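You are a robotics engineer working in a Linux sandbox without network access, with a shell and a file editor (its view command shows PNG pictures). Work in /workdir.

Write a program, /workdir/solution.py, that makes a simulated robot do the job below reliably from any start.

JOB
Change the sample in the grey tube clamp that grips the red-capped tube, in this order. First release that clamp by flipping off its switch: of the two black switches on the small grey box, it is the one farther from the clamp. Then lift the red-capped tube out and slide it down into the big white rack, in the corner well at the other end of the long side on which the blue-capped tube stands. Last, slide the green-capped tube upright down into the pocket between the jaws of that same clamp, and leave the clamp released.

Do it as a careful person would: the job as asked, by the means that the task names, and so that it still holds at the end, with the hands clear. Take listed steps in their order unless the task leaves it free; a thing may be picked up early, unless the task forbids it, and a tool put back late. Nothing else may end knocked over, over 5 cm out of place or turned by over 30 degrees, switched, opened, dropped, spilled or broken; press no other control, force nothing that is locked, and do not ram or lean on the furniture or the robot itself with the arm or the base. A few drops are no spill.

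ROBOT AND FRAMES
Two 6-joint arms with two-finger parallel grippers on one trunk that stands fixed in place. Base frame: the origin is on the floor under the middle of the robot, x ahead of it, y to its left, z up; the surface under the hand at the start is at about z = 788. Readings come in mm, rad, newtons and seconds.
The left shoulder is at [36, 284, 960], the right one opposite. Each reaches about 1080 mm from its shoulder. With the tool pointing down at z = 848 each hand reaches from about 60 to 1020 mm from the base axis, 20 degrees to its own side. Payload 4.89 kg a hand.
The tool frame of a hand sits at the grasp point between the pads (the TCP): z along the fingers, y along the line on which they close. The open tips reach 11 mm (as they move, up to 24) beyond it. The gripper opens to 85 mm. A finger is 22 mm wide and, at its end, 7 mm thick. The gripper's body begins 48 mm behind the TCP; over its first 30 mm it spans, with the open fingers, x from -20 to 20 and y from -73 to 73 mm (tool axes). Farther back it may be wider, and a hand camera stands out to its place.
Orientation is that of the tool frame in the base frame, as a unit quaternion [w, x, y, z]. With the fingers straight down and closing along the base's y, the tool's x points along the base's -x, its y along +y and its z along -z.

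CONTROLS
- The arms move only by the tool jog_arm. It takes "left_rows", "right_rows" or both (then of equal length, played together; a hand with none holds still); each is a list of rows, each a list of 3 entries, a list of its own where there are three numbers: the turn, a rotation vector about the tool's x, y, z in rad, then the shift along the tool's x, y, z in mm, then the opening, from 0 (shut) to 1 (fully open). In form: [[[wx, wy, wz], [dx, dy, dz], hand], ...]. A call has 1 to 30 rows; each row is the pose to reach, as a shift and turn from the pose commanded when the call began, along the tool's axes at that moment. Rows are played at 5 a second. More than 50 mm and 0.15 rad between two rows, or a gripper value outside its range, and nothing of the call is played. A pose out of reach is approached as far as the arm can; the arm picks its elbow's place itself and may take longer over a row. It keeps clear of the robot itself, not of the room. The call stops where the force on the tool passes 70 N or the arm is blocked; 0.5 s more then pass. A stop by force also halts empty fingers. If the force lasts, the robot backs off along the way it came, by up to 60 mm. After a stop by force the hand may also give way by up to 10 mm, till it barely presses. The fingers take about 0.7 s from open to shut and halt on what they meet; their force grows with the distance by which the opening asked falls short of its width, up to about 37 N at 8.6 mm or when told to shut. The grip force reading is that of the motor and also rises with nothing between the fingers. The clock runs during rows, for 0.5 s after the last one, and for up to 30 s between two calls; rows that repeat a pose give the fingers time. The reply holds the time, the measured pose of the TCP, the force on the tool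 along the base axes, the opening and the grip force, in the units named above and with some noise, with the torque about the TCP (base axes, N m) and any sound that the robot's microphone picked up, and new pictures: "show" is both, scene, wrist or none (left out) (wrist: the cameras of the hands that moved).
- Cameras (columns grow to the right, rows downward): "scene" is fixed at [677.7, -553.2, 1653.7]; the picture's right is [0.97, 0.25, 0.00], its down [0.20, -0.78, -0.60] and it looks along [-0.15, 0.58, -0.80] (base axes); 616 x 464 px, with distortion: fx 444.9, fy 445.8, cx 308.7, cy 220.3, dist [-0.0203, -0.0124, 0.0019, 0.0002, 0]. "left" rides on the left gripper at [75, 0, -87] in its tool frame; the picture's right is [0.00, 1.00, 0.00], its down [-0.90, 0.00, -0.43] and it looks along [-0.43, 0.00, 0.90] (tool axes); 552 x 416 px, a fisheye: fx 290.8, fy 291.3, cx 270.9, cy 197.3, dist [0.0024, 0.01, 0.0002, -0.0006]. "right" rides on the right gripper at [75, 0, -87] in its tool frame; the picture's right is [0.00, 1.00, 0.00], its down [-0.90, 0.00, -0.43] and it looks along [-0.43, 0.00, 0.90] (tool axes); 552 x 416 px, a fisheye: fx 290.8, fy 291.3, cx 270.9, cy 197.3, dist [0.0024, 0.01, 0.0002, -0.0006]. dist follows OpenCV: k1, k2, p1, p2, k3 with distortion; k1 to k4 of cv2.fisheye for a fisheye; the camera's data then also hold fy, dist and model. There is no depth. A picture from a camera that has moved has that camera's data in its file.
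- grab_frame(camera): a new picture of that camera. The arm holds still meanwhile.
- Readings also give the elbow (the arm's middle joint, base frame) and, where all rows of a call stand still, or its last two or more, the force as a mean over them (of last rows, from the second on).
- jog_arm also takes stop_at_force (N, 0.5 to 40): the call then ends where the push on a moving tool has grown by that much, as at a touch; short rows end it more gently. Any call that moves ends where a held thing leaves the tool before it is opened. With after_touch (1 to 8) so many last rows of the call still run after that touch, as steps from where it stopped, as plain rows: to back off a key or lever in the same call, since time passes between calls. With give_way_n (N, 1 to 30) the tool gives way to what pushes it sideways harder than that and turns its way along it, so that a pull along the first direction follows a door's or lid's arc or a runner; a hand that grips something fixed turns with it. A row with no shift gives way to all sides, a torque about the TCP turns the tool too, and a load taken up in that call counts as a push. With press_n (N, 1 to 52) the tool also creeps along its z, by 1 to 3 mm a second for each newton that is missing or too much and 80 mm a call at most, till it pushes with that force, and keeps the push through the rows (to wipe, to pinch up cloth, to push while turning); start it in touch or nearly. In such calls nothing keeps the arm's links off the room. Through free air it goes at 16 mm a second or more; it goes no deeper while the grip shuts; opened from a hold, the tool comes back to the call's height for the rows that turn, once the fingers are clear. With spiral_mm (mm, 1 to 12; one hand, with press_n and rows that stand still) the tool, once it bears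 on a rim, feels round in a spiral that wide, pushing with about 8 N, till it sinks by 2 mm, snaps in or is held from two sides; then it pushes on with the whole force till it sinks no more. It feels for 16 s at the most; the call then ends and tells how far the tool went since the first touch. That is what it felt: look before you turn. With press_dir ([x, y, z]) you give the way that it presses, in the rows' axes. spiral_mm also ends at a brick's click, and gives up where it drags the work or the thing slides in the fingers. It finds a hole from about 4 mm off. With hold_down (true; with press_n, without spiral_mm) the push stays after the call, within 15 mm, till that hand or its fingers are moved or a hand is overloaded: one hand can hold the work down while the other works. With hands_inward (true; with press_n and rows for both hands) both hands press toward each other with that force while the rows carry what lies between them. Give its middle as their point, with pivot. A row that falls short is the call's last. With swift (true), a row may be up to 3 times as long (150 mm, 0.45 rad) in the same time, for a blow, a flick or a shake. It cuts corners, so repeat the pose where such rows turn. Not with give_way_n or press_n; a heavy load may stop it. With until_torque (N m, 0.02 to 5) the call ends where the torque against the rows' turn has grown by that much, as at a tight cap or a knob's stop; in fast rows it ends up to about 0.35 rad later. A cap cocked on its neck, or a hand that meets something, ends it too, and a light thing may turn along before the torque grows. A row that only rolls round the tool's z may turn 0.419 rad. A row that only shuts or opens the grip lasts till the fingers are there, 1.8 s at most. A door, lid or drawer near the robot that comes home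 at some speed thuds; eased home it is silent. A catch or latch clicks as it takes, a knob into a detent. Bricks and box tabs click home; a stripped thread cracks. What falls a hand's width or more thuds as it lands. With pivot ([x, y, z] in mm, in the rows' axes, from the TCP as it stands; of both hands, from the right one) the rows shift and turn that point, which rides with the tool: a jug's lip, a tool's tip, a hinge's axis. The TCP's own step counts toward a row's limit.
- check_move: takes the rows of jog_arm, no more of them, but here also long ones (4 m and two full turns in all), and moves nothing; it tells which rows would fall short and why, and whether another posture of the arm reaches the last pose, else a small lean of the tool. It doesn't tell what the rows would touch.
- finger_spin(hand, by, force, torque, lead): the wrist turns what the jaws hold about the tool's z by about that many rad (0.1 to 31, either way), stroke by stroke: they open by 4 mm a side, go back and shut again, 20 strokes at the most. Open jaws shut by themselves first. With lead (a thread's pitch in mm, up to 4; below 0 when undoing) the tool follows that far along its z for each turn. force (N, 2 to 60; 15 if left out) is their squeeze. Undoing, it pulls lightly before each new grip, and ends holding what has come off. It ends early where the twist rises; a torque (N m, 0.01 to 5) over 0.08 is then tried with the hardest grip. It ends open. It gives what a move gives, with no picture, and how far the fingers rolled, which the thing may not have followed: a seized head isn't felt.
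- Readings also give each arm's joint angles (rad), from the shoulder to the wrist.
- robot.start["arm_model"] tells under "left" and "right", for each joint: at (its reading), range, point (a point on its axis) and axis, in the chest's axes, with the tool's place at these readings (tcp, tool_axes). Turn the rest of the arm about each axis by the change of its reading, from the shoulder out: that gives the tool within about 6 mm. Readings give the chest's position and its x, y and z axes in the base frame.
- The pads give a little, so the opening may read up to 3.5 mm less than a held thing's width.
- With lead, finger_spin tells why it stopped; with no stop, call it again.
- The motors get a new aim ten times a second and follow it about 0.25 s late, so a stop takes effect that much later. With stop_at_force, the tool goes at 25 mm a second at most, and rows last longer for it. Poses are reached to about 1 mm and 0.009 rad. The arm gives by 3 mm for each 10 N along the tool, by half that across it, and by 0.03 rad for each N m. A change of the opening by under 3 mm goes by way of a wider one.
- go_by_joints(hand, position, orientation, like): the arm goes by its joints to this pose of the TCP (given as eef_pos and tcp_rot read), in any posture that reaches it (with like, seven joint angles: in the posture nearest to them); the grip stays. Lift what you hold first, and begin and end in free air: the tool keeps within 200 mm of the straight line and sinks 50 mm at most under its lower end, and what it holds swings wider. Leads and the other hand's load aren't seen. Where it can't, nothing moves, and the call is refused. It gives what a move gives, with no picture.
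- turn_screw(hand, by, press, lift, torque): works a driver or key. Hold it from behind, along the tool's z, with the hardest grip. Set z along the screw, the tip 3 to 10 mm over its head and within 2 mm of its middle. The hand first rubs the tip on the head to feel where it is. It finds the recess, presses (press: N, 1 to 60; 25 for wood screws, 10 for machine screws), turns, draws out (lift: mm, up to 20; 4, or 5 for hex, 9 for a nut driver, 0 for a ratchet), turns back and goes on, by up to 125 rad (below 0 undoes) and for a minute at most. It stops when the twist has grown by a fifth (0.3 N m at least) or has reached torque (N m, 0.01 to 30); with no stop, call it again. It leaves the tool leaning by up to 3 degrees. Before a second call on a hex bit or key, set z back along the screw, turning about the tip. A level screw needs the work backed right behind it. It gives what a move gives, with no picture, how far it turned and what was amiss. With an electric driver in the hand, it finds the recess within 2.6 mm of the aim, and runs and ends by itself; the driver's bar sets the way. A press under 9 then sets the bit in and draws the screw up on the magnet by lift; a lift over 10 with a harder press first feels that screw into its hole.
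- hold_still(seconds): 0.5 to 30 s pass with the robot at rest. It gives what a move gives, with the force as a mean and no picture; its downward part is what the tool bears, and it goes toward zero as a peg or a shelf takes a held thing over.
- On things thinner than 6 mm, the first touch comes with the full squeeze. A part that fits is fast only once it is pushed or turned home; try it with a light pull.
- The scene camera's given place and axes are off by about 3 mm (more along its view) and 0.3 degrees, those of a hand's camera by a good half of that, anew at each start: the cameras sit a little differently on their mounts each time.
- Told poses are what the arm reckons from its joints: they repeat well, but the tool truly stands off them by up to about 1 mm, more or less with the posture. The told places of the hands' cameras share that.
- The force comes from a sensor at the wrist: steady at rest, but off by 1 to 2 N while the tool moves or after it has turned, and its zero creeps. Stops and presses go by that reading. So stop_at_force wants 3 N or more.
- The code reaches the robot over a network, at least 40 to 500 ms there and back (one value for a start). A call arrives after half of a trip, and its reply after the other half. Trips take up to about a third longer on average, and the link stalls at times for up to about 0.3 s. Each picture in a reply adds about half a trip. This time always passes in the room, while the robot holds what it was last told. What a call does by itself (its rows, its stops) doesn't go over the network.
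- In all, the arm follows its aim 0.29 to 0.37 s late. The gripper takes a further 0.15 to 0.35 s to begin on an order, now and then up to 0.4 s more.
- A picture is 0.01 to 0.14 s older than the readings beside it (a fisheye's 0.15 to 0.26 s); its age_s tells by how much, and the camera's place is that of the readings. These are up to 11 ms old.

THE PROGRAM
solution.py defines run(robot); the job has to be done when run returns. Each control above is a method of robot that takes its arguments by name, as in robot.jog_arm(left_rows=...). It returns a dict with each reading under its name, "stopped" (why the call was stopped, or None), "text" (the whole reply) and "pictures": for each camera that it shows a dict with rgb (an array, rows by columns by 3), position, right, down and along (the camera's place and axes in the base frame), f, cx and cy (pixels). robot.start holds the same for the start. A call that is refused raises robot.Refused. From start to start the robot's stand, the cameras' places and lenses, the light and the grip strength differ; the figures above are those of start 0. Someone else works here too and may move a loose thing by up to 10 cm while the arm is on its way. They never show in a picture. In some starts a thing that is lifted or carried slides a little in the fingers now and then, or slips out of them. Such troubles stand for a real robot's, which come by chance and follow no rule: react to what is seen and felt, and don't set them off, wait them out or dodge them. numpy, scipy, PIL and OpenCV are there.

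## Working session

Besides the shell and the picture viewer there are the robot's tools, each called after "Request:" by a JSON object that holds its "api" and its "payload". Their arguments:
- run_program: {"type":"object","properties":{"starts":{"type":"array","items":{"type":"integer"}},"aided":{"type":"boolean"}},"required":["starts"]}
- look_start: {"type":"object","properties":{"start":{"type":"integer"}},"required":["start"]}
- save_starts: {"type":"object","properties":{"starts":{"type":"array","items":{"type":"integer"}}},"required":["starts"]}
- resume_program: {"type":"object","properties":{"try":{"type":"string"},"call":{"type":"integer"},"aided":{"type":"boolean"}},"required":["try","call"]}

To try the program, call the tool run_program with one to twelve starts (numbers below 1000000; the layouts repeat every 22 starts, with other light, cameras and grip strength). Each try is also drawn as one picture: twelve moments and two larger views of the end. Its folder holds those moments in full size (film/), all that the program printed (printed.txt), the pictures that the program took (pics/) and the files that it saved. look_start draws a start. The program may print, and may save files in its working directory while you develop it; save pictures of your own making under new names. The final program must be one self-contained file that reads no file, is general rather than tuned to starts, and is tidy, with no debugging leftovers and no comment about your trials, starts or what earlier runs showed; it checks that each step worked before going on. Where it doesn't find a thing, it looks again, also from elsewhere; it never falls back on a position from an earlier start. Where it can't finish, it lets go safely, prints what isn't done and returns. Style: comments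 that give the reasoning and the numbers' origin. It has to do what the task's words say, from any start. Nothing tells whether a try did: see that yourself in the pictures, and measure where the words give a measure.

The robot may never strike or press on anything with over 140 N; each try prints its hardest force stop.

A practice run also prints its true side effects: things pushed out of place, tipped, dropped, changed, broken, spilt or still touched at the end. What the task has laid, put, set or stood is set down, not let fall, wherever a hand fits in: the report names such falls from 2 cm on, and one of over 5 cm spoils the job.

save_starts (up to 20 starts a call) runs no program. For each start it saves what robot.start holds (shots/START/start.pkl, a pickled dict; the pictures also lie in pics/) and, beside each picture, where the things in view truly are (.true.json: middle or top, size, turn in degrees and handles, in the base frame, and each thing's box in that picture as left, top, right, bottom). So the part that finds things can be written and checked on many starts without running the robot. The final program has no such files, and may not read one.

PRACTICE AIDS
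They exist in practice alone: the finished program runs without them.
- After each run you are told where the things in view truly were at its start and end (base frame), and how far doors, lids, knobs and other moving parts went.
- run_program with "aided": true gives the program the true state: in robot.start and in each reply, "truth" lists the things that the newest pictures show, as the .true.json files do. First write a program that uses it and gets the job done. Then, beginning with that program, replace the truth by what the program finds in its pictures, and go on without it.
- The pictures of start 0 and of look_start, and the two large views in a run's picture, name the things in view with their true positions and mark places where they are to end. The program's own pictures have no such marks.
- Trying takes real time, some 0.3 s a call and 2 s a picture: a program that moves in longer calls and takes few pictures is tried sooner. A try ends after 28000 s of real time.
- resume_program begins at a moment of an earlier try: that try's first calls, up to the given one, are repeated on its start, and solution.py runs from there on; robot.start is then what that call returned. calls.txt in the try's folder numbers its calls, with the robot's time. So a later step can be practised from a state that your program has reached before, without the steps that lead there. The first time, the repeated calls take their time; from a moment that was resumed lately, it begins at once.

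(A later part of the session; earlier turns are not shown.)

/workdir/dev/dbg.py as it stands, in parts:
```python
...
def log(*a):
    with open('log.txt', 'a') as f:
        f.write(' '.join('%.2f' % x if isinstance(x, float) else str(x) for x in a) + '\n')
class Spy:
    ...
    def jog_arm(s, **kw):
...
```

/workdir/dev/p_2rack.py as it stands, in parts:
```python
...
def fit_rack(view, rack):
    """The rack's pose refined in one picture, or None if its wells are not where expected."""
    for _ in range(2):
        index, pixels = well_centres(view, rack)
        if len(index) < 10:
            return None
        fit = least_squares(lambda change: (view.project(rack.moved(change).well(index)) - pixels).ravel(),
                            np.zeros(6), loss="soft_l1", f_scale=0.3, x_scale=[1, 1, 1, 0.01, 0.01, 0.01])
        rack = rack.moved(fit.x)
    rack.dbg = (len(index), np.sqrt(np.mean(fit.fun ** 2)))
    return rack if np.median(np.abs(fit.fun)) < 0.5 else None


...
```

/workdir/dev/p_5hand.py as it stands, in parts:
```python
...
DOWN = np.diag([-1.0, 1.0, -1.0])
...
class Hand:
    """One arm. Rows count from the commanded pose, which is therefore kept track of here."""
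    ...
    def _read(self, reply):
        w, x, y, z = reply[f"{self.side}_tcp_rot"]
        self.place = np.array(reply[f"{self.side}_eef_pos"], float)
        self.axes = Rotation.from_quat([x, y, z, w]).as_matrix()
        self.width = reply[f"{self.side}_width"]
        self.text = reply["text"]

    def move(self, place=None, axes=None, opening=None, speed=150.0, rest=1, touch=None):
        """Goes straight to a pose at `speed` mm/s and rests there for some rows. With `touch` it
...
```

```bash
cd /workdir/dev && cat p_5hand.py p_6job.py dbg.py build.sh
```

```text
FULL_OPEN = 85.0
DOWN = np.diag([-1.0, 1.0, -1.0])


class Failure(Exception):
    """A step could not be done."""


class Hand:
    """One arm. Rows count from the commanded pose, which is therefore kept track of here."""

    def __init__(self, robot, side):
        self.robot, self.side = robot, side
        self._read(robot.start)
        self.aim, self.aim_axes = self.place.copy(), self.axes.copy()
        self.home = self.place.copy()
        self.opening = min(self.width, FULL_OPEN)
        self.mount = np.zeros(6)

    def _read(self, reply):
        w, x, y, z = reply[f"{self.side}_tcp_rot"]
        self.place = np.array(reply[f"{self.side}_eef_pos"], float)
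        self.axes = Rotation.from_quat([x, y, z, w]).as_matrix()
        self.width = reply[f"{self.side}_width"]
        self.text = reply["text"]

    def move(self, place=None, axes=None, opening=None, speed=150.0, rest=1, touch=None):
        """Goes straight to a pose at `speed` mm/s and rests there for some rows. With `touch` it
        halts at a push of that many newtons. Tells whether it got there without being stopped."""
        place = self.aim if place is None else np.asarray(place, float)
        axes = self.aim_axes if axes is None else axes
        self.opening = self.opening if opening is None else opening
        while True:
            shift = self.aim_axes.T @ (place - self.aim)
            swing = Rotation.from_matrix(self.aim_axes.T @ axes).as_rotvec()
            needed = max(1, int(np.ceil(max(np.linalg.norm(shift) / (speed / 5), np.linalg.norm(swing) / 0.12))))
            count = min(needed, 30 - rest)
            shares = [k / needed for k in range(1, count + 1)] + [count / needed] * rest
            rows = [[(swing * s).tolist(), (shift * s).tolist(), self.opening / FULL_OPEN] for s in shares]
            guard = {} if touch is None else {"stop_at_force": touch}
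            reply = self.robot.jog_arm(**{f"{self.side}_rows": rows}, **guard)
            self._read(reply)
            share = self._share_done(shift, swing) if reply["stopped"] else shares[-1]
            self.aim = self.aim + self.aim_axes @ shift * share
            self.aim_axes = self.aim_axes @ turn(swing * share)
            if reply["stopped"] or count == needed:
                return not reply["stopped"]

    def _share_done(self, shift, swing):
        """How far along a stopped move the tool got; a radian is weighed as 100 mm."""
        whole = np.concatenate([shift, 100 * swing])
        done = np.concatenate([self.aim_axes.T @ (self.place - self.aim),
                               100 * Rotation.from_matrix(self.aim_axes.T @ self.axes).as_rotvec()])
        return float(np.clip(done @ whole / max(whole @ whole, 1e-6), 0, 1))

    def go(self, place, **how):
        """Like move, but makes up for how far the arm now stands off its aim."""
        return self.move(self.aim + place - self.place, **how)

    def settle(self, place, **how):
        """Brings the measured place to within 0.25 mm sideways, as far as the joints' play allows."""
        for _ in range(3):
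            if np.linalg.norm((place - self.place)[:2]) < 0.25:
                break
            self.go(place, **how)

    def look(self):
        return View(self.robot.grab_frame(camera=self.side)["pictures"][self.side], self.mount)

CAP_OVER_RACK = 16.6
CAP_TO_FOOT = 51.6
WELL_DEPTH = 35.0
POCKET_BELOW_RACK = 18.0
POCKET_DEPTH = 18.0
GRIP_OVER_CAP = 14.0
NAMES = ("red", "green", "blue")


class Job:
    def __init__(self, robot):
        self.robot = robot
        self.hands = [Hand(robot, "left"), Hand(robot, "right")]
        self.views = [View(picture) for picture in robot.start["pictures"].values()]

    def survey(self):
        bench = np.array([650.0, 0.0, 0.0])
        spots = max((well_lattice(view, bench + RACK_Z * UP, (380, 600))[0] for view in self.views), key=len)
        score, box, _ = max((find_switch_box(view, bench + ROCKER_Z * UP, (380, 600)) for view in self.views),
                            key=lambda found: found[0])
        log("survey", len(spots), score, box)
        self.rack_near, self.box_near = spots.mean(axis=0), box
        self.presser, self.hand = self.hands if box[1] > self.rack_near[1] else self.hands[::-1]

    def view_rack(self):
        hand = self.hand
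        for height in (135, 160, 220, 160):
            hand.move(self.rack_near + [40, 0, height], DOWN, rest=2)
            view = hand.look()
            rack = find_rack(view, self.rack_near)
            rack = rack and fit_rack(view, rack)
            if rack:
                self.rack, self.rack_near = rack, rack.middle
                return view
            spots, _ = well_lattice(view, self.rack_near, (300, 300))
            if len(spots) > 10:
                self.rack_near = spots.mean(axis=0)
        raise Failure("the big rack was not found")

    def calibrate(self):
        hand = self.hand
        views = [self.view_rack()]
        for roll in (1.2, -1.2):
            hand.move(axes=turn(roll * UP) @ DOWN, rest=3)
            views.append(hand.look())
        racks = [fit_rack(view, self.rack) for view in views]
        hand.mount, misfit = calibrate_mount(views, racks)
        tilted, ways = [], []
        for tilt in (0.35, -0.35):
            hand.move(axes=turn([tilt, 0, 0]) @ DOWN, rest=3)
            view = hand.look()
            tilted.append(fit_rack(view, fit_rack(views[0], self.rack)).middle)
            ways.append(hand.axes[:, 2])
        apart = ways[0] - ways[1]
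        along = -(tilted[0] - tilted[1]) @ apart / (apart @ apart)
        hand.mount[:3] += view.told_axes.T @ ways[1] * along
        views[0].set_mount(hand.mount)
        self.rack = fit_rack(views[0], self.rack.moved(np.r_[views[0].origin - views[0].told_origin, 0, 0, 0]))
        log("calib", hand.mount, misfit, "along", along, tilted[0] - tilted[1], "rack", self.rack.middle)
        self.views = views[:1] + self.views

    def well_of(self, view, colour):
        spots = cap_spots(view, colour, self.rack.middle[2] + CAP_OVER_RACK)
        wells = [index for index, miss in map(self.rack.nearest_well, spots) if miss < 7]
        return wells[0] if len(wells) == 1 else None

    def measure_cap(self, colour, near):
        hand, views = self.hand, []
        for offset in ([62, 0, 45], [0, 0, 42]):
            hand.move(near + offset, DOWN, opening=40, rest=2)
            views.append(hand.look())
            if len(views) == 1:
                near = min(cap_spots(views[0], colour, near[2]), key=lambda s: np.linalg.norm(s - near))
        cap, misfit = fit_cap(views, colour, near)
        log("cap", colour, cap, misfit)
        return cap

    def release_clamp(self, clamp):
        hand = self.presser
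        over = self.box_near + [60, 0, 75]
        hand.move(over, DOWN, opening=0, rest=2)
        view = hand.look()
        score, box, toward = find_switch_box(view, self.box_near, (70, 70))
        rocker = max((box + side * ROCKER_GAP / 2 * np.cross(toward, UP) for side in (-1, 1)),
                     key=lambda place: np.linalg.norm(place - clamp))
        mark = find_off_mark(view, rocker)
        axes = turn(0.3 * np.cross(UP, toward)) @ DOWN
        edge = 24 * axes[:, 2] + 11 * turn(0.3 * np.cross(UP, toward)) @ toward
        press = mark + 8 * toward - edge
        hand.move(press + 16 * UP, axes)
        hand.move(press - 10 * UP, speed=8, touch=6)
        hand.move(press + 20 * UP)
        hand.move(over, DOWN, rest=2)
        after = find_off_mark(hand.look(), rocker)
        log("switch", score, mark, after, (after - mark) @ toward)
        hand.move(hand.home)

    def pick(self, colour, near):
        hand = self.hand
        cap = self.measure_cap(colour, near)
        grip = cap + GRIP_OVER_CAP * UP
        hand.go(grip, speed=25, touch=5)
        hand.settle(grip)
        hand.move(opening=0)
        c, e = fit_cap([hand.look()], colour, cap)
        log("grip", hand.place - cap, hand.width, c - hand.place, e)
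        self.held = cap - hand.place
        hand.move(hand.aim + 52 * UP, speed=25, touch=8)

    def put(self, colour, mouth, depth, index=None):
        hand = self.hand
        foot = self.held - CAP_TO_FOOT * UP
        over = mouth - foot
        hand.go(np.r_[over[:2], hand.place[2]], speed=100, rest=2)
        view = hand.look()
        c, e = fit_cap([view], colour, hand.place + self.held)
        log("carried", hand.width, c - hand.place, e)
        if hand.width < 10:
            hand.move(hand.aim + [50, 0, 60], opening=85); hand.look()
            raise Failure("lost")
        if index is not None:
            mouth = fit_rack(view, self.rack).well(index)
        foot[1] = 0
        over = mouth - foot
        hand.go(over + 3 * UP, speed=25, touch=4)
        for n, off in enumerate([(0, 0), (1, 0), (-1, 0), (0, 1), (0, -1), (1, 1), (-1, -1), (1, -1), (-1, 1), (2, 0), (-2, 0)]):
            at = over + [off[0], off[1], 0]
            hand.go(at + 3 * UP) if n else None
            hand.settle(at + 3 * UP)
            if hand.go(at - 6 * UP, speed=8, touch=4):
                break
        log("pecks", n, hand.place - over)
        hand.move(hand.aim - (depth - 2) * UP, speed=15, touch=4)
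        log("seated", hand.place - over)
        hand.move(opening=40)
        hand.move(hand.aim + 35 * UP, speed=60, rest=2)
        c, e = fit_cap([hand.look()], colour, mouth + (CAP_TO_FOOT - depth) * UP)
        log("placed", c - mouth, e)

    def do(self):
        self.survey()
        self.calibrate()
        blue, green = (self.well_of(self.views[0], colour) for colour in (BLUE, GREEN))
        goal = np.array([0 if blue[0] >= COLUMNS / 2 else COLUMNS - 1, blue[1]])
        red = min(cap_spots(self.views[0], RED, self.rack.middle[2] + 21), key=lambda s: np.linalg.norm(s - self.rack.middle))
        log("wells", blue, green, goal, red)
        red = self.measure_cap(RED, red)
        pocket = np.r_[red[:2], self.rack.middle[2] - POCKET_BELOW_RACK]
        self.release_clamp(red)
        self.pick(RED, red - 5 * UP)
        self.put(RED, self.rack.well(goal), WELL_DEPTH, goal)
        self.hand.move(pocket + [62, 0, 80], rest=2)
        seen, share = fit_pocket(self.hand.look(), pocket)
        log("pocket", seen - pocket, share)
        self.pick(GREEN, self.rack.well(green) + CAP_OVER_RACK * UP)
        self.put(GREEN, (pocket + seen) / 2, POCKET_DEPTH)
        self.hand.move(self.hand.aim + 100 * UP)


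def run(robot):
    Job(robot).do()


# ---- development wrapper ----
import traceback, re as _re
np.set_printoptions(precision=2, suppress=True, linewidth=250)
def log(*a):
    with open('log.txt', 'a') as f:
        f.write(' '.join('%.2f' % x if isinstance(x, float) else str(x) for x in a) + '\n')
class Spy:
    def __init__(s, r): s.r = r; s.start = r.start; s.Refused = r.Refused; s.n = 0; s.hook = None
    def __getattr__(s, k):
        def call(**kw):
            s.n += 1
            rep = getattr(s.r, k)(**kw); log('  .', s.n, k, rep['text'][-150:].replace('\n', ' ') if k == 'check_move' else ''); return rep
        return call
    def jog_arm(s, **kw):
        s.n += 1
        rep = s.r.jog_arm(**kw); side = 'left' if 'left_rows' in kw else 'right'
        extra = [_re.sub('the force on the tool changed.*tool got', 'F', l) for l in rep['text'].split('\n') if not l.startswith(('left_', 'right_', 'chest', 'time', 'left joints', 'right joints'))]
        p = np.array(rep[side + '_eef_pos'])
        tr = [(t['name'][-4:], t['centre'], t['tilt']) for t in rep.get('truth', []) if t['name'] in ('tube cap', 'sample tube') and np.linalg.norm(np.array(t['centre']) - p) < 62]
        log('  .', s.n, side[0], rep['time'], p, 'F', rep[side + '_ft_force'], 'w', rep[side + '_width'], rep[side + '_gripper_force'], extra or '', tr or '')
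        if s.hook: rep = s.hook(s, kw, rep) or rep
        return rep
_run = run
def run(robot):
    spy = Spy(robot)
    if 'HOOK' in globals(): spy.hook = HOOK
    try: _run(spy)
    except Exception:
        log(traceback.format_exc()); print(traceback.format_exc()[-400:])
#!/bin/bash
# build.sh [final | extra files]: joins the parts
cd /workdir
if [ "$1" = final ]; then cat dev/p_*.py | grep -v '^ *log(' > solution.py; else cat dev/p_*.py dev/dbg.py "$@" > solution.py; fi
python3 -m py_compile solution.py && wc -l solution.py
```

View /workdir/start0/pics/000_scene.png

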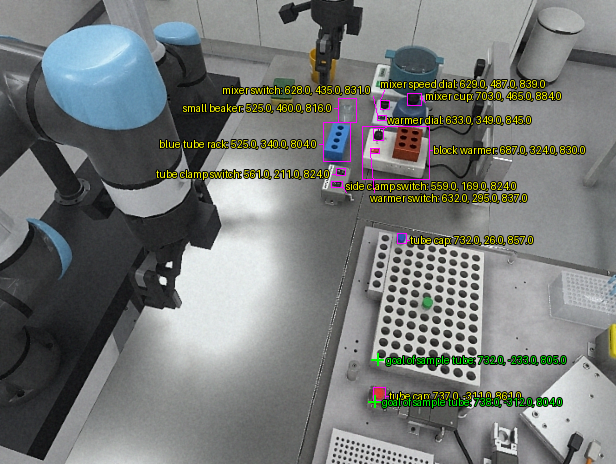

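```bash
cd /workdir && ls runs/ | tail -20; ls runs/009_start14 runs/009_start14/pics; cat runs/009_start14/log.txt | cut -c1-260; cat dev/mont.py
```

```text
005_start0
006_start0
006_start1
006_start2
006_start3
007_start10
007_start11
007_start12
007_start13
007_start4
007_start5
007_start6
007_start7
007_start8
007_start9
008_start9
009_start14
009_start15
009_start16
009_start17
runs/009_start14:
calls.txt
film
film.png
log.txt
pics
printed.txt
solution.py

runs/009_start14/pics:
000_left.json
000_left.png
000_right.json
000_right.png
000_scene.json
000_scene.png
003_right.json
003_right.png
005_right.json
005_right.png
008_right.json
008_right.png
011_right.json
011_right.png
013_right.json
013_right.png
016_right.json
016_right.png
018_right.json
018_right.png
020_left.json
020_left.png
027_left.json
027_left.png
031_right.json
031_right.png
033_right.json
033_right.png
041_right.json
041_right.png
045_right.json
045_right.png
099_right.json
099_right.png
102_right.json
102_right.png
104_right.json
104_right.png
106_right.json
106_right.png
113_right.json
113_right.png
117_right.json
117_right.png
128_right.json
128_right.png
survey 96 0.87 [504.  184.5 826. ]
  . 1 r 17.30 [ 799.6 -106.6  974.9] F [-0.2, 0.2, 0.0] w 85.30 0.10  
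  . 2 grab_frame 
  . 3 r 21.20 [ 799.6 -106.7  975. ] F [3.3, 1.6, 2.1] w 85.30 0.00  
  . 4 grab_frame 
  . 5 r 26.80 [ 799.7 -106.8  975.3] F [-2.7, -1.0, -2.5] w 85.30 0.00  
  . 6 grab_frame 
  . 7 r 32.10 [ 799.9 -107.   975. ] F [0.5, -0.2, 0.8] w 85.30 0.00  
  . 8 grab_frame 
  . 9 r 35.40 [ 799.7 -106.2  975.3] F [-0.1, 0.3, -0.8] w 85.30 0.10  
  . 10 grab_frame 
calib [-0.26  1.26  1.16  0.   -0.   -0.  ] 0.15 along 0.89 [-0.37 -0.62 -0.26] rack [ 765.88 -103.84  840.8 ]
wells [11  7] [5 4] [0 7] [ 687.83 -311.4   861.8 ]
  . 11 r 39.60 [ 749.8 -311.   906.5] F [0.3, 0.0, -0.3] w 40.00 0.10  
  . 12 grab_frame 
  . 13 r 41.60 [ 689.  -311.4  903.4] F [0.1, 0.2, 0.0] w 40.00 0.00  [(' cap', [688.0, -312.0, 861.0], 0)]
  . 14 grab_frame 
cap 0 [ 688.14 -311.72  862.88] 0.19
  . 15 l 44.60 [563.2 184.7 901.4] F [0.1, -0.6, 0.4] w 0.00 14.40  
  . 16 grab_frame 
  . 17 l 46.60 [501.9 210.9 868.3] F [0.9, -0.2, -0.8] w 0.00 15.30  
  . 18 l 50.00 [502.1 211.6 851.9] F [-0.6, -0.2, 0.8] w 0.00 10.60 ['heard: click', 'stopped in row 14 (left hand): F'] 
  . 19 l 51.10 [502.3 211.5 871.9] F [-0.7, -0.3, 0.2] w 0.00 14.90  
  . 20 l 52.80 [564.  184.6 900.8] F [-1.0, 0.3, 0.7] w 0.00 14.40  
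  . 21 grab_frame 
switch 0.81 [507.1 211.3 826. ] [504.1 211.1 826. ] 3.00
  . 22 l 55.60 [ 527.5  189.  1132.4] F [-0.4, -0.7, 0.1] w 0.00 14.20  
  . 23 r 57.30 [ 750.3 -311.6  902.2] F [0.2, 0.2, 0.1] w 40.00 0.00  
  . 24 grab_frame 
  . 25 r 59.30 [ 688.3 -311.8  899.9] F [0.0, 0.2, -0.4] w 40.00 0.20  [(' cap', [687.0, -312.0, 856.0], 0)]
  . 26 grab_frame 
cap 0 [ 687.73 -311.97  857.62] 0.25
  . 27 r 61.70 [ 687.7 -311.3  871.5] F [-0.1, 0.5, 0.1] w 40.00 0.00  [('tube', [687.0, -312.0, 832.0], 0), (' cap', [687.0, -312.0, 856.0], 0)]
  . 28 r 62.90 [ 687.4 -312.6  871.7] F [-0.3, 0.6, -0.1] w 40.00 0.00  [('tube', [687.0, -312.0, 832.0], 0), (' cap', [687.0, -312.0, 856.0], 0)]
  . 29 r 64.00 [ 688.2 -312.3  871.7] F [-0.3, 0.2, 0.0] w 40.00 0.00  [('tube', [687.0, -312.0, 832.0], 0), (' cap', [687.0, -312.0, 856.0], 0)]
  . 30 r 65.20 [ 687.6 -311.4  871.6] F [-0.2, 0.1, 0.1] w 40.00 0.20  [('tube', [687.0, -312.0, 832.0], 0), (' cap', [687.0, -312.0, 856.0], 0)]
  . 31 r 66.90 [ 687.6 -311.4  871.6] F [-0.2, 0.2, 0.0] w 18.30 19.90  [('tube', [687.0, -312.0, 832.0], 0), (' cap', [687.0, -311.0, 856.0], 0)]
  . 32 grab_frame 
grip [-0.13  0.57 13.98] 18.30 [  1.64  -0.1  -16.26] 0.29
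  . 33 r 70.30 [ 687.6 -311.4  923.2] F [-0.2, -0.2, -0.1] w 18.30 19.50  [('tube', [687.0, -312.0, 883.0], 0), (' cap', [687.0, -311.0, 907.0], 0)]
  . 34 r 72.20 [ 683.1 -232.   923.3] F [0.0, -0.2, 0.0] w 18.30 19.70  [('tube', [683.0, -232.0, 884.0], 0), (' cap', [683.0, -232.0, 907.0], 0)]
  . 35 grab_frame 
carried 18.30 [  2.47  -0.65 -17.78] 0.38
  . 36 r 74.30 [ 683.1 -233.8  909.5] F [-0.1, -0.2, 0.1] w 18.30 19.60  [('tube', [683.0, -234.0, 870.0], 0), (' cap', [683.0, -234.0, 893.0], 0)]
  . 37 r 75.40 [ 683.1 -233.7  909.6] F [-0.2, 0.0, 0.4] w 18.30 19.50  [('tube', [683.0, -234.0, 870.0], 0), (' cap', [683.0, -234.0, 894.0], 0)]
  . 38 r 77.70 [ 683.2 -233.5  903.4] F [-0.1, 0.4, 0.8] w 18.30 19.40 ['stopped in row 7 (right hand): F'] [('tube', [683.0, -234.0, 864.0], 0), (' cap', [683.0, -234.0, 887.0], 0)]
  . 39 r 78.80 [ 684.4 -233.8  909.6] F [0.1, 0.4, -0.3] w 18.30 20.00  [('tube', [684.0, -234.0, 870.0], 0), (' cap', [684.0, -234.0, 893.0], 0)]
  . 40 r 80.00 [ 683.8 -233.   909.4] F [0.1, 0.2, -0.6] w 18.30 19.30  [('tube', [684.0, -233.0, 870.0], 0), (' cap', [684.0, -233.0, 893.0], 0)]
  . 41 r 81.20 [ 684.5 -233.9  910.3] F [-0.1, 0.3, -0.7] w 18.30 19.70  [('tube', [684.0, -234.0, 871.0], 0), (' cap', [684.0, -234.0, 894.0], 0)]
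  . 42 r 82.30 [ 683.9 -232.9  910.3] F [0.1, 0.4, -0.4] w 18.30 19.90  [('tube', [684.0, -233.0, 871.0], 0), (' cap', [684.0, -233.0, 894.0], 0)]
  . 43 r 83.90 [ 683.9 -233.1  907.2] F [-0.3, 0.3, -0.2] w 18.30 20.00 ['stopped in row 5 (right hand): F'] [('tube', [684.0, -233.0, 867.0], 0), (' cap', [684.0, -233.0, 891.0], 0)]
  . 44 r 85.10 [ 682.  -234.   909.6] F [0.1, 0.1, 0.0] w 18.30 19.60  [('tube', [682.0, -234.0, 870.0], 0), (' cap', [682.0, -234.0, 894.0], 0)]
  . 45 r 86.20 [ 681.9 -233.8  909.9] F [0.0, -0.2, -0.2] w 18.30 19.40  [('tube', [682.0, -234.0, 870.0], 0), (' cap', [682.0, -234.0, 894.0], 0)]
  . 46 r 87.30 [ 682.6 -233.4  910. ] F [0.2, -0.1, 0.0] w 18.30 19.70  [('tube', [682.0, -233.0, 870.0], 0), (' cap', [682.0, -233.0, 894.0], 0)]
  . 47 r 88.50 [ 681.9 -233.9  910.3] F [0.4, -0.2, 0.4] w 18.30 19.60  [('tube', [682.0, -234.0, 870.0], 0), (' cap', [682.0, -234.0, 894.0], 0)]
  . 48 r 90.40 [ 681.7 -232.9  903.7] F [-0.5, 0.0, 0.8] w 18.30 19.30 ['stopped in row 7 (right hand): F'] [('tube', [681.0, -233.0, 864.0], 0), (' cap', [681.0, -233.0, 888.0], 0)]
  . 49 r 91.60 [ 682.9 -232.4  909.4] F [-0.7, 0.3, -0.2] w 18.30 20.00  [('tube', [682.0, -232.0, 870.0], 0), (' cap', [682.0, -232.0, 893.0], 0)]
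  . 50 r 92.70 [ 683.3 -233.1  909.8] F [-0.2, 0.2, -0.4] w 18.30 19.40  [('tube', [683.0, -233.0, 870.0], 0), (' cap', [683.0, -233.0, 894.0], 0)]
  . 51 r 93.80 [ 682.7 -232.4  910. ] F [-0.3, 0.0, -0.3] w 18.30 19.60  [('tube', [682.0, -232.0, 870.0], 0), (' cap', [682.0, -232.0, 894.0], 0)]
  . 52 r 95.00 [ 683.5 -231.6  910.1] F [-0.5, -0.2, -0.2] w 18.30 19.70  [('tube', [683.0, -232.0, 870.0], 0), (' cap', [683.0, -232.0, 894.0], 0)]
  . 53 r 97.10 [ 683.6 -233.2  903.6] F [0.0, 0.0, 1.4] w 18.30 20.10 ['stopped in row 7 (right hand): F'] [('tube', [683.0, -233.0, 864.0], 0), (' cap', [683.0, -233.0, 888.0], 0)]
  . 54 r 98.20 [ 683.1 -234.8  910.1] F [0.0, 0.2, 0.0] w 18.30 19.90  [('tube', [683.0, -235.0, 870.0], 0), (' cap', [683.0, -235.0, 894.0], 0)]
  . 55 r 99.40 [ 683.1 -234.7  910.1] F [0.2, 0.5, -0.3] w 18.30 19.60  [('tube', [683.0, -235.0, 870.0], 0), (' cap', [683.0, -235.0, 894.0], 0)]
  . 56 r 100.90 [ 683.2 -234.7  907.4] F [0.0, 0.0, 0.9] w 18.30 19.50 ['stopped in row 4 (right hand): F'] [('tube', [683.0, -235.0, 868.0], 0), (' cap', [683.0, -235.0, 891.0], 0)]
  . 57 r 102.20 [ 683.9 -231.7  909.9] F [-0.4, 0.0, 0.1] w 18.30 19.80  [('tube', [684.0, -232.0, 870.0], 0), (' cap', [684.0, -232.0, 894.0], 0)]
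  . 58 r 103.30 [ 684.6 -232.7  909.8] F [-0.2, -0.1, 0.0] w 18.30 19.70  [('tube', [684.0, -233.0, 870.0], 0), (' cap', [684.0, -233.0, 894.0], 0)]
  . 59 r 104.50 [ 684.6 -232.6  909.8] F [-0.1, -0.1, -0.1] w 18.30 20.40  [('tube', [684.0, -233.0, 870.0], 0), (' cap', [684.0, -233.0, 894.0], 0)]
  . 60 r 105.60 [ 683.2 -232.2  910. ] F [-0.2, -0.1, 0.2] w 18.30 20.40  [('tube', [683.0, -232.0, 870.0], 0), (' cap', [683.0, -232.0, 894.0], 0)]
  . 61 r 107.60 [ 683.9 -232.4  903.6] F [-1.0, -0.3, 1.0] w 18.30 20.10 ['stopped in row 7 (right hand): F'] [('tube', [684.0, -233.0, 864.0], 0), (' cap', [684.0, -233.0, 888.0], 0)]
  . 62 r 109.00 [ 681.9 -234.9  909.8] F [0.5, 0.3, -0.3] w 18.30 19.80  [('tube', [682.0, -235.0, 870.0], 0), (' cap', [682.0, -235.0, 894.0], 0)]
  . 63 r 110.10 [ 682.6 -234.4  909.9] F [0.0, 0.3, 0.1] w 18.30 19.30  [('tube', [682.0, -235.0, 870.0], 0), (' cap', [682.0, -234.0, 894.0], 0)]
  . 64 r 111.20 [ 681.4 -234.2  910. ] F [0.2, 0.1, -0.1] w 18.30 19.80  [('tube', [681.0, -234.0, 870.0], 0), (' cap', [681.0, -234.0, 894.0], 0)]
  . 65 r 112.40 [ 682.7 -234.6  910. ] F [0.0, 0.1, -0.2] w 18.30 19.70  [('tube', [683.0, -235.0, 870.0], 0), (' cap', [683.0, -234.0, 894.0], 0)]
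  . 66 r 113.90 [ 682.8 -234.5  907.5] F [-0.2, -0.1, 1.3] w 18.30 19.60 ['stopped in row 4 (right hand): F'] [('tube', [683.0, -235.0, 868.0], 0), (' cap', [683.0, -234.0, 891.0], 0)]
  . 67 r 115.00 [ 684.3 -234.7  909.5] F [0.0, -0.2, 0.3] w 18.30 19.80  [('tube', [684.0, -235.0, 870.0], 0), (' cap', [684.0, -235.0, 893.0], 0)]
  . 68 r 116.10 [ 684.3 -234.8  909.5] F [0.2, -0.2, 0.2] w 18.30 20.30  [('tube', [684.0, -235.0, 870.0], 0), (' cap', [684.0, -235.0, 893.0], 0)]
  . 69 r 117.30 [ 683.6 -233.8  910.5] F [0.1, 0.1, 0.0] w 18.30 20.30  [('tube', [683.0, -234.0, 871.0], 0), (' cap', [683.0, -234.0, 894.0], 0)]
  . 70 r 118.40 [ 684.3 -234.8  910.5] F [-0.1, -0.2, 0.2] w 18.30 19.10  [('tube', [684.0, -235.0, 871.0], 0), (' cap', [684.0, -235.0, 894.0], 0)]
  . 71 r 120.00 [ 684.3 -234.8  907.6] F [0.0, -0.1, 0.9] w 18.30 19.50 ['stopped in row 5 (right hand): F'] [('tube', [684.0, -235.0, 868.0], 0), (' cap', [684.0, -235.0, 892.0], 0)]
  . 72 r 121.10 [ 681.7 -232.7  909.6] F [0.0, 0.1, -0.4] w 18.30 19.90  [('tube', [681.0, -233.0, 870.0], 0), (' cap', [681.0, -233.0, 894.0], 0)]
  . 73 r 122.30 [ 681.7 -232.7  909.6] F [0.2, -0.3, -0.3] w 18.30 19.80  [('tube', [681.0, -233.0, 870.0], 0), (' cap', [681.0, -233.0, 894.0], 0)]
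  . 74 r 123.40 [ 682.5 -232.3  910.6] F [0.1, -0.6, -0.3] w 18.30 19.90  [('tube', [682.0, -232.0, 871.0], 0), (' cap', [682.0, -232.0, 894.0], 0)]
  . 75 r 124.60 [ 682.6 -232.2  909.6] F [0.0, 0.0, -0.2] w 18.30 19.70  [('tube', [682.0, -232.0, 870.0], 0), (' cap', [682.0, -232.0, 893.0], 0)]
  . 76 r 126.70 [ 681.9 -232.8  901.2] F [0.0, -0.2, -0.3] w 18.30 20.00  [('tube', [682.0, -233.0, 861.0], 0), (' cap', [682.0, -233.0, 885.0], 0)]
pecks 8 [-1.23  0.71 -5.71]
  . 77 r 129.70 [ 682.1 -232.6  872.6] F [0.7, 0.3, 0.8] w 18.30 19.90 ['stopped in row 12 (right hand): F'] [('tube', [682.0, -233.0, 833.0], 0), (' cap', [682.0, -233.0, 857.0], 0)]
seated [ -1.03   0.91 -34.31]
  . 78 r 131.20 [ 682.1 -232.6  872.6] F [0.2, 0.0, 0.2] w 40.00 0.10  [('tube', [682.0, -233.0, 833.0], 0), (' cap', [682.0, -233.0, 857.0], 0)]
  . 79 r 132.90 [ 681.5 -232.8  907.1] F [0.5, -0.1, 0.3] w 40.00 0.00  [(' cap', [682.0, -233.0, 857.0], 0)]
  . 80 grab_frame 
placed [-0.08  0.45 15.04] 0.10
  . 81 r 135.10 [ 749.8 -311.7  903. ] F [0.0, 0.1, -0.2] w 40.00 0.10  
  . 82 grab_frame 
pocket [ 0.5 -0.1  0. ] 1.00
  . 83 r 138.10 [ 815.6 -115.5  902.7] F [0.0, 0.2, 0.2] w 40.00 0.00  
  . 84 grab_frame 
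  . 85 r 140.00 [ 753.8 -115.1  899.6] F [0.2, 0.0, 0.0] w 40.00 0.00  [(' cap', [753.0, -115.0, 857.0], 0)]
  . 86 grab_frame 
cap 1 [ 753.84 -115.58  857.76] 0.14
  . 87 r 142.50 [ 754.1 -115.9  871.2] F [-0.5, 0.2, 0.3] w 40.00 0.00  [('tube', [753.0, -115.0, 833.0], 0), (' cap', [753.0, -115.0, 857.0], 0)]
  . 88 r 143.60 [ 754.2 -115.9  872.2] F [-0.1, 0.0, 0.2] w 40.00 0.00  [('tube', [753.0, -115.0, 833.0], 0), (' cap', [753.0, -115.0, 857.0], 0)]
  . 89 r 144.70 [ 753.6 -115.1  871.3] F [0.1, 0.0, 0.0] w 40.00 0.20  [('tube', [753.0, -115.0, 833.0], 0), (' cap', [753.0, -115.0, 857.0], 0)]
  . 90 r 145.90 [ 754.1 -116.1  872.2] F [-0.3, 0.1, -0.2] w 40.00 0.00  [('tube', [753.0, -115.0, 833.0], 0), (' cap', [753.0, -115.0, 857.0], 0)]
  . 91 r 147.40 [ 754.1 -116.1  872.2] F [-0.1, 0.1, -0.3] w 19.10 20.50  [('tube', [753.0, -116.0, 833.0], 1), (' cap', [753.0, -116.0, 857.0], 1)]
  . 92 grab_frame 
grip [ 0.26 -0.52 14.44] 19.10 [  0.94  -0.27 -16.17] 0.21
  . 93 r 150.80 [ 753.4 -116.5  924.1] F [0.1, 0.1, -0.3] w 19.10 20.20  [('tube', [752.0, -116.0, 885.0], 1), (' cap', [752.0, -116.0, 909.0], 1)]
  . 94 r 154.10 [ 688.6 -311.2  924.1] F [0.0, 0.2, -0.2] w 19.10 19.90  [('tube', [688.0, -311.0, 885.0], 1), (' cap', [688.0, -311.0, 909.0], 1)]
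  . 95 grab_frame 
carried 19.10 [  0.71  -0.45 -15.96] 0.21
  . 96 r 156.70 [ 688.5 -312.4  891.6] F [-0.2, -0.3, 0.3] w 19.10 19.60  [('tube', [687.0, -312.0, 852.0], 1), (' cap', [687.0, -312.0, 876.0], 1)]
  . 97 r 157.80 [ 688.6 -312.4  891.7] F [-0.1, -0.5, 0.3] w 19.10 19.90  [('tube', [687.0, -312.0, 852.0], 1), (' cap', [687.0, -312.0, 876.0], 1)]
  . 98 r 158.90 [ 689.  -310.9  892.7] F [0.3, -0.3, 0.5] w 19.10 20.40  [('tube', [688.0, -311.0, 853.0], 1), (' cap', [688.0, -311.0, 877.0], 1)]
  . 99 r 160.10 [ 688.5 -312.5  891.5] F [0.1, -0.1, 0.3] w 19.10 20.00  [('tube', [687.0, -312.0, 852.0], 1), (' cap', [687.0, -312.0, 876.0], 1)]
  . 100 r 162.20 [ 688.2 -311.4  882.5] F [0.0, 0.0, 0.1] w 19.10 19.70  [('tube', [687.0, -311.0, 843.0], 1), (' cap', [687.0, -312.0, 867.0], 1)]
pecks 0 [-0.44  0.37 -6.34]
  . 101 r 164.30 [ 688.5 -310.9  871.1] F [-0.1, 0.0, 1.6] w 19.10 19.60 ['stopped in row 7 (right hand): F'] [('tube', [687.0, -311.0, 832.0], 1), (' cap', [687.0, -311.0, 856.0], 1)]
seated [ -0.14   0.87 -17.74]
  . 102 r 165.80 [ 688.5 -310.9  871.2] F [-0.2, -0.2, -0.1] w 40.30 0.00  [('tube', [687.0, -311.0, 832.0], 0), (' cap', [687.0, -311.0, 856.0], 0)]
  . 103 r 167.50 [ 688.6 -311.2  906.2] F [0.2, -0.1, -0.3] w 40.30 0.10  [(' cap', [687.0, -311.0, 856.0], 0)]
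  . 104 grab_frame 
placed [ 0.14  1.1  33.01] 0.10
  . 105 r 169.50 [ 688.2 -310.9 1006.2] F [-0.3, -0.3, -0.3] w 40.30 0.10  
import sys,pickle,numpy as np,cv2
from PIL import Image
def load(f):
    return pickle.load(open(f,'rb'))['pic']['rgb'] if f.endswith('.pkl') else np.array(Image.open(f).convert('RGB'))
def mont(ims,out,cols=3,scale=1,labels=None):
    ims=[cv2.resize(np.ascontiguousarray(i),None,fx=scale,fy=scale,interpolation=cv2.INTER_CUBIC) for i in ims]
    ims=[np.dstack([i]*3) if i.ndim==2 else i for i in ims]
    h=max(i.shape[0] for i in ims); w=max(i.shape[1] for i in ims)
    rows=(len(ims)+cols-1)//cols
    M=np.zeros((rows*h,cols*w,3),np.uint8)
    for k,i in enumerate(ims):
        i=np.ascontiguousarray(np.clip(i,0,255).astype(np.uint8))
        if labels: cv2.putText(i,str(labels[k]),(3,14),0,0.5,(255,255,0),1)
        M[(k//cols)*h:(k//cols)*h+i.shape[0],(k%cols)*w:(k%cols)*w+i.shape[1]]=i
    Image.fromarray(M).save(out)
if __name__=='__main__':
    mont([load(f) for f in sys.argv[4:]],sys.argv[1],int(sys.argv[2]),float(sys.argv[3]),[f.split('/')[-1] for f in sys.argv[4:]])
```

```bash
cd /workdir && cat > dev/x_play.py <<'EOF'

def _run(robot):
    h = Hand(robot, "right")
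    base = np.array([688., -232., 960.])
    h.move(base, DOWN, opening=40)
    def path(points):
        rows = [[[0, 0, 0], (h.aim_axes.T @ (p - h.aim)).tolist(), h.opening / 85] for p in points]
        h._read(robot.jog_arm(right_rows=rows)); h.aim = points[-1].copy()
    rng = np.random.default_rng(0)
    for name, via in (("side+down", [[0, 3, 6], [0, 3, 6], [0, 0, 0]]), ("side,then down", [[0, 3, 6], [0, 3, 6], [0, 0, 6], [0, 0, 3], [0, 0, 0]]),
                      ("small slant", [[0, 1, 8], [0, 1, 8], [0, .5, 4], [0, 0, 0]]), ("down only", [[0, 0, 6], [0, 0, 6], [0, 0, 0]])):
        out = []
        for k in range(10):
            t = base + np.r_[rng.uniform(-1, 1, 2), 0]
            path([t + v for v in via] + [t])
            out.append(np.r_[h.place - t, 1000 * Rotation.from_matrix(h.axes @ DOWN.T).as_rotvec()])
        log(name); log(np.array(out).T)
EOF
dev/build.sh dev/x_play.py
```

```text
655 solution.py
```

Request:
{"api": "run_program", "payload": {"starts": [14], "aided": true}}

```text
start 14: the program ran to its end; ended at 70 s after 41 calls; force stops 0; side effects: none; picture: runs/010_start14/film.png
truly, at the start (base frame, mm): tube clamp switch middle [511.0, 211.0, 824.0], turned to 24.0 degrees (shut 0.0, open 24.0); sample tube middle [687.0, -312.0, 837.0], turned -108.0 degrees; rack well A12 top [682.0, -233.0, 805.0], turned -90.0 degrees; sample tube middle [753.0, -115.0, 833.0], turned -90.0 degrees; tube clamp pocket top [688.0, -312.0, 804.0], turned -90.0 degrees; fresh tip middle [680.0, -529.0, 878.0], turned -90.0 degrees; fresh tip middle [689.0, -529.0, 878.0], turned -90.0 degrees; fresh tip middle [680.0, -538.0, 878.0], turned -90.0 degrees; fresh tip middle [698.0, -529.0, 878.0], turned -90.0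 degrees; fresh tip middle [689.0, -538.0, 878.0], turned -90.0 degrees; fresh tip middle [680.0, -547.0, 878.0], turned -90.0 degrees; tube cap middle [687.0, -312.0, 861.0], turned -108.0 degrees; fresh tip middle [698.0, -538.0, 878.0], turned -90.0 degrees; fresh tip middle [707.0, -529.0, 878.0], turned -90.0 degrees; fresh tip middle [689.0, -547.0, 878.0], turned -90.0 degrees; side clamp switch middle [509.0, 169.0, 824.0], turned to -0.0 degrees (shut 0.0, open 24.0)
truly, at the end (base frame, mm): tube clamp switch middle [511.0, 211.0, 824.0], turned to 24.0 degrees (shut 0.0, open 24.0); sample tube middle [688.0, -312.0, 837.0], turned -108.0 degrees; rack well A12 top [682.0, -233.0, 805.0], turned -90.0 degrees; sample tube middle [753.0, -115.0, 833.0], turned -90.0 degrees; tube clamp pocket top [688.0, -312.0, 804.0], turned -90.0 degrees; tube cap middle [688.0, -312.0, 861.0], turned -108.0 degrees; clamp jaw middle [699.0, -300.0, 837.0], slid to 4.4 (shut 0.0, open 7.0); clamp jaw middle [699.0, -323.0, 837.0], slid to 4.5 (shut 0.0, open 7.0); tube cap middle [753.0, -115.0, 857.0], turned -90.0 degrees; big tube rack middle [765.0, -102.0, 820.0], turned -90.0 degrees; narrow tube rack middle [650.0, -31.0, 820.0], turned -90.0 degrees; side clamp lead middle [855.0, -351.0, 806.0]; large well block middle [711.0, -440.0, 808.0], turned -90.0 degrees; side clamp jaw middle [895.0, -322.0, 831.0], slid to -0.0 (shut 0.0, open 7.0); tube cap middle [683.0, 26.0, 857.0], turned -90.0 degrees; side clamp jaw middle [925.0, -322.0, 831.0], slid to -0.0 (shut 0.0, open 7.0)
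truly, parts that move: tube clamp switch turns from 0 (shut) to 24 (open) degrees: 24 at the start, 24 to 24 on the way, 24 at the end; side clamp switch turns from 0 (shut) to 24 (open) degrees: -0 at the start, -0 to -0 on the way, -0 at the end; clamp jaw slides from 0 (shut) to 7 (open) mm: 4.4 at the start, 4.4 to 4.7 on the way, 4.5 at the end; side clamp jaw slides from 0 (shut) to 7 (open) mm: -0 at the start, -0 to -0 on the way, -0 at the end
```

```bash
cd /workdir && grep -v "^  \." runs/010_start14/log.txt
```

```text
side+down
[[ 0.33 -0.18  0.37 -0.01  0.11 -0.43  0.09 -0.26 -0.43  0.1 ]
 [ 0.06  1.17  0.57  0.54  0.43 -0.01  0.23  0.85  0.12  0.05]
 [-0.4  -0.3  -0.1  -0.3   0.   -0.3  -0.4  -0.2   0.    0.  ]
 [-2.   -2.   -2.   -2.   -2.   -2.   -2.   -2.   -2.   -2.  ]
 [ 0.    0.    0.    0.    0.    0.    0.    0.    0.    0.  ]
 [ 0.    0.    0.    0.    0.    0.    0.    0.    0.    0.  ]]
side,then down
[[-0.46  0.46  0.07  0.01 -0.27  0.12  0.53  0.05 -0.47  0.13]
 [ 0.15  0.11  0.23  0.14  0.6   0.12  0.26  0.38  0.12  0.58]
 [-0.5  -0.3   0.1  -0.3  -0.3   0.   -0.4  -0.1  -0.6  -0.1 ]
 [-2.   -2.   -2.   -2.   -2.   -2.   -2.   -2.   -2.   -2.  ]
 [ 0.    0.    0.    0.    0.    0.    0.    0.    0.    0.  ]
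 [ 0.    0.    0.    0.    0.    0.    0.    0.    0.    0.  ]]
small slant
[[ 0.26  0.11 -0.28  0.05  0.33  0.23  0.05  0.43  0.7   0.54]
 [ 0.26  0.42 -0.18  0.65  0.33  0.02  0.58 -0.1  -0.09 -0.  ]
 [-0.1   0.3  -0.1  -0.6  -0.5   0.1  -0.3  -0.3   0.1  -0.4 ]
 [-2.   -2.   -2.   -2.   -2.   -2.   -2.   -2.   -2.   -2.  ]
 [ 0.    0.    0.    0.    0.    0.    0.    0.    0.    0.  ]
 [ 0.    0.    0.    0.    0.    0.    0.    0.    0.    0.  ]]
down only
[[ 0.29  0.52  0.3   0.2  -0.23 -0.16  0.42  0.    0.16  0.1 ]
 [-0.3   0.14 -0.04  0.32  0.09  0.05 -0.01 -0.25  0.11  0.48]
 [-0.1  -0.3  -0.2  -0.5  -0.2  -0.5  -0.3   0.   -0.4  -0.3 ]
 [-2.   -2.   -2.   -2.   -2.   -2.   -2.   -2.   -2.   -2.  ]
 [ 0.    0.    0.    0.    0.    0.    0.    0.    0.    0.  ]
 [ 0.    0.    0.    0.    0.    0.    0.    0.    0.    0.  ]]
```

```bash
cd /workdir && cat > dev/x_play.py <<'EOF'

def _run(robot):
    h = Hand(robot, "right")
    base = np.array([688., -232., 960.])
    h.move(base, DOWN, opening=40)
    def path(points):
        rows = [[[0, 0, 0], (h.aim_axes.T @ (p - h.aim)).tolist(), h.opening / 85] for p in points]
        r = robot.jog_arm(right_rows=rows); h._read(r); h.aim = points[-1].copy(); return r
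    for name, step in (("still", [0, 0, 0]), ("y", [0, .15, 0]), ("x", [.15, 0, 0]), ("z", [0, 0, -.5])):
        out = []
        for k in range(14):
            t = h.aim + step
            r = path([t, t])
            out.append(np.r_[h.place - base])
        log(name); log(np.array(out).T)
    t = h.aim.copy(); out = []
    for k in range(8):
        path([t + [0, 0, 6]] * 2 + [t, t]); out.append(h.place - t)
    log("updown same"); log(np.array(out).T)
    log(r["text"])
EOF
dev/build.sh dev/x_play.py
```

```text
658 solution.py
```

Request:
{"api": "run_program", "payload": {"starts": [14], "aided": true}}

```text
start 14: the program ran to its end; ended at 79 s after 65 calls; force stops 0; side effects: none; picture: runs/011_start14/film.png
truly, at the start (base frame, mm): tube clamp switch middle [511.0, 211.0, 824.0], turned to 24.0 degrees (shut 0.0, open 24.0); sample tube middle [687.0, -312.0, 837.0], turned -108.0 degrees; rack well A12 top [682.0, -233.0, 805.0], turned -90.0 degrees; sample tube middle [753.0, -115.0, 833.0], turned -90.0 degrees; tube clamp pocket top [688.0, -312.0, 804.0], turned -90.0 degrees; fresh tip middle [680.0, -529.0, 878.0], turned -90.0 degrees; fresh tip middle [689.0, -529.0, 878.0], turned -90.0 degrees; fresh tip middle [680.0, -538.0, 878.0], turned -90.0 degrees; fresh tip middle [698.0, -529.0, 878.0], turned -90.0 degrees; fresh tip middle [689.0, -538.0, 878.0], turned -90.0 degrees; fresh tip middle [680.0, -547.0, 878.0], turned -90.0 degrees; tube cap middle [687.0, -312.0, 861.0], turned -108.0 degrees; fresh tip middle [698.0, -538.0, 878.0], turned -90.0 degrees; fresh tip middle [707.0, -529.0, 878.0], turned -90.0 degrees; fresh tip middle [689.0, -547.0, 878.0], turned -90.0 degrees; side clamp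 switch middle [509.0, 169.0, 824.0], turned to -0.0 degrees (shut 0.0, open 24.0)
truly, at the end (base frame, mm): tube clamp switch middle [511.0, 211.0, 824.0], turned to 24.0 degrees (shut 0.0, open 24.0); sample tube middle [688.0, -312.0, 837.0], turned -108.0 degrees; rack well A12 top [682.0, -233.0, 805.0], turned -90.0 degrees; sample tube middle [753.0, -115.0, 833.0], turned -90.0 degrees; tube clamp pocket top [688.0, -312.0, 804.0], turned -90.0 degrees; tube cap middle [688.0, -312.0, 861.0], turned -108.0 degrees; clamp jaw middle [699.0, -300.0, 837.0], slid to 4.4 (shut 0.0, open 7.0); clamp jaw middle [699.0, -323.0, 837.0], slid to 4.5 (shut 0.0, open 7.0); tube cap middle [753.0, -115.0, 857.0], turned -90.0 degrees; big tube rack middle [765.0, -102.0, 820.0], turned -90.0 degrees; narrow tube rack middle [650.0, -31.0, 820.0], turned -90.0 degrees; side clamp lead middle [855.0, -351.0, 806.0]; large well block middle [711.0, -440.0, 808.0], turned -90.0 degrees; side clamp jaw middle [895.0, -322.0, 831.0], slid to -0.0 (shut 0.0, open 7.0); tube cap middle [683.0, 26.0, 857.0], turned -90.0 degrees; side clamp jaw middle [925.0, -322.0, 831.0], slid to -0.0 (shut 0.0, open 7.0)
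truly, parts that move: tube clamp switch turns from 0 (shut) to 24 (open) degrees: 24 at the start, 24 to 24 on the way, 24 at the end; side clamp switch turns from 0 (shut) to 24 (open) degrees: -0 at the start, -0 to -0 on the way, -0 at the end; clamp jaw slides from 0 (shut) to 7 (open) mm: 4.4 at the start, 4.4 to 4.7 on the way, 4.5 at the end; side clamp jaw slides from 0 (shut) to 7 (open) mm: -0 at the start, -0 to -0 on the way, -0 at the end
```

```bash
cd /workdir && grep -v "^  \." runs/011_start14/log.txt
```

```text
still
[[ 0.3  0.3  0.3  0.2  0.3  0.3  0.3  0.3  0.2  0.3  0.2  0.3  0.3  0.3]
 [ 0.8  0.8  0.8  0.8  0.8  0.8  0.8  0.8  0.8  0.8  0.8  0.8  0.8  0.8]
 [-0.2 -0.3 -0.3 -0.3 -0.3 -0.3 -0.3 -0.3 -0.3 -0.3 -0.3 -0.3 -0.3 -0.3]]
y
[[ 0.3  0.2  0.3  0.2 -0.4 -0.4 -0.4 -0.4  0.4  0.4 -0.1 -0.1 -0.1 -0.1]
 [ 0.8  0.8  0.8  0.8  1.6  1.6  1.6  1.6  2.1  2.   2.8  2.7  2.7  2.7]
 [-0.3 -0.3 -0.3 -0.3 -0.2 -0.3 -0.3 -0.3 -0.3 -0.2 -0.1 -0.1 -0.1 -0.1]]
x
[[-0.1 -0.1 -0.1 -0.1  0.6  0.7  0.7  0.7  0.7  0.7  0.7  0.7  0.7  0.7]
 [ 2.7  2.7  2.7  2.7  3.7  3.7  3.7  3.7  3.7  3.7  3.7  3.7  3.7  3.7]
 [-0.1 -0.1 -0.1 -0.1  0.   0.1  0.1  0.1  0.1  0.1  0.1  0.1  0.1  0.1]]
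z
[[ 0.7  1.2  1.2  1.3  1.3  1.4  1.4  1.3  1.3  1.2  1.2  1.2  1.2  1.3]
 [ 3.7  2.6  2.6  2.6  2.6  2.7  2.7  2.8  2.8  2.6  2.6  2.7  2.7  2.5]
 [ 0.1 -1.3 -1.2 -2.3 -2.2 -3.2 -3.2 -4.3 -4.3 -5.  -5.  -6.1 -6.1 -7.3]]
updown same
[[-0.8 -1.  -0.7 -0.7 -0.9 -0.9 -0.9 -1. ]
 [ 0.4  0.4  0.5  0.5  0.5  0.5  0.4  0.4]
 [-0.1 -0.3 -0.3 -0.1 -0.3  0.  -0.2  0.1]]
time: 66.2
left_eef_pos: [527.9, 188.9, 1132.8]
left_tcp_rot: [0.001, 0.0, 1.0, 0.0]
left_ft_force: [-0.1, -0.5, -0.7]
left_ft_torque: [0.06, -0.01, 0.0]
left_width: 85.3
left_gripper_force: 0.1
left_joint angles: [0.199, 0.028, 0.0, 1.567, 1.599, 1.571, 0.199]
left_elbow: [70.1, 411.0, 1385.1]
right_eef_pos: [689.3, -229.5, 952.7]
right_tcp_rot: [0.0, 0.0, 1.0, -0.001]
right_ft_force: [0.1, 0.2, -0.1]
right_ft_torque: [-0.04, -0.03, 0.03]
right_width: 40.3
right_gripper_force: 0.1
right_joint angles: [0.089, 0.442, 0.0, 1.522, 1.963, 1.573, 0.089]
right_elbow: [240.1, -397.0, 1343.9]
right joints allow a turn about the tool's z of: [2.967, -3.142]
chest position: [0.1, 0.0, 960.1]
chest axes: [[1.0, 0.0, 0.0], [0.0, 1.0, 0.0], [0.0, 0.0, 1.0]]
```

```bash
cd /workdir && python3 - <<'EOF'
import re
s=open('dev/p_5hand.py').read()
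s=s.replace("for _ in range(3):\n            if np.linalg.norm((place - self.place)[:2]) < 0.25:","for _ in range(2):\n            if np.linalg.norm((place - self.place)[:2]) < 0.55:")
open('dev/p_5hand.py','w').write(s)
EOF
dev/build.sh
```

```text
638 solution.py
```

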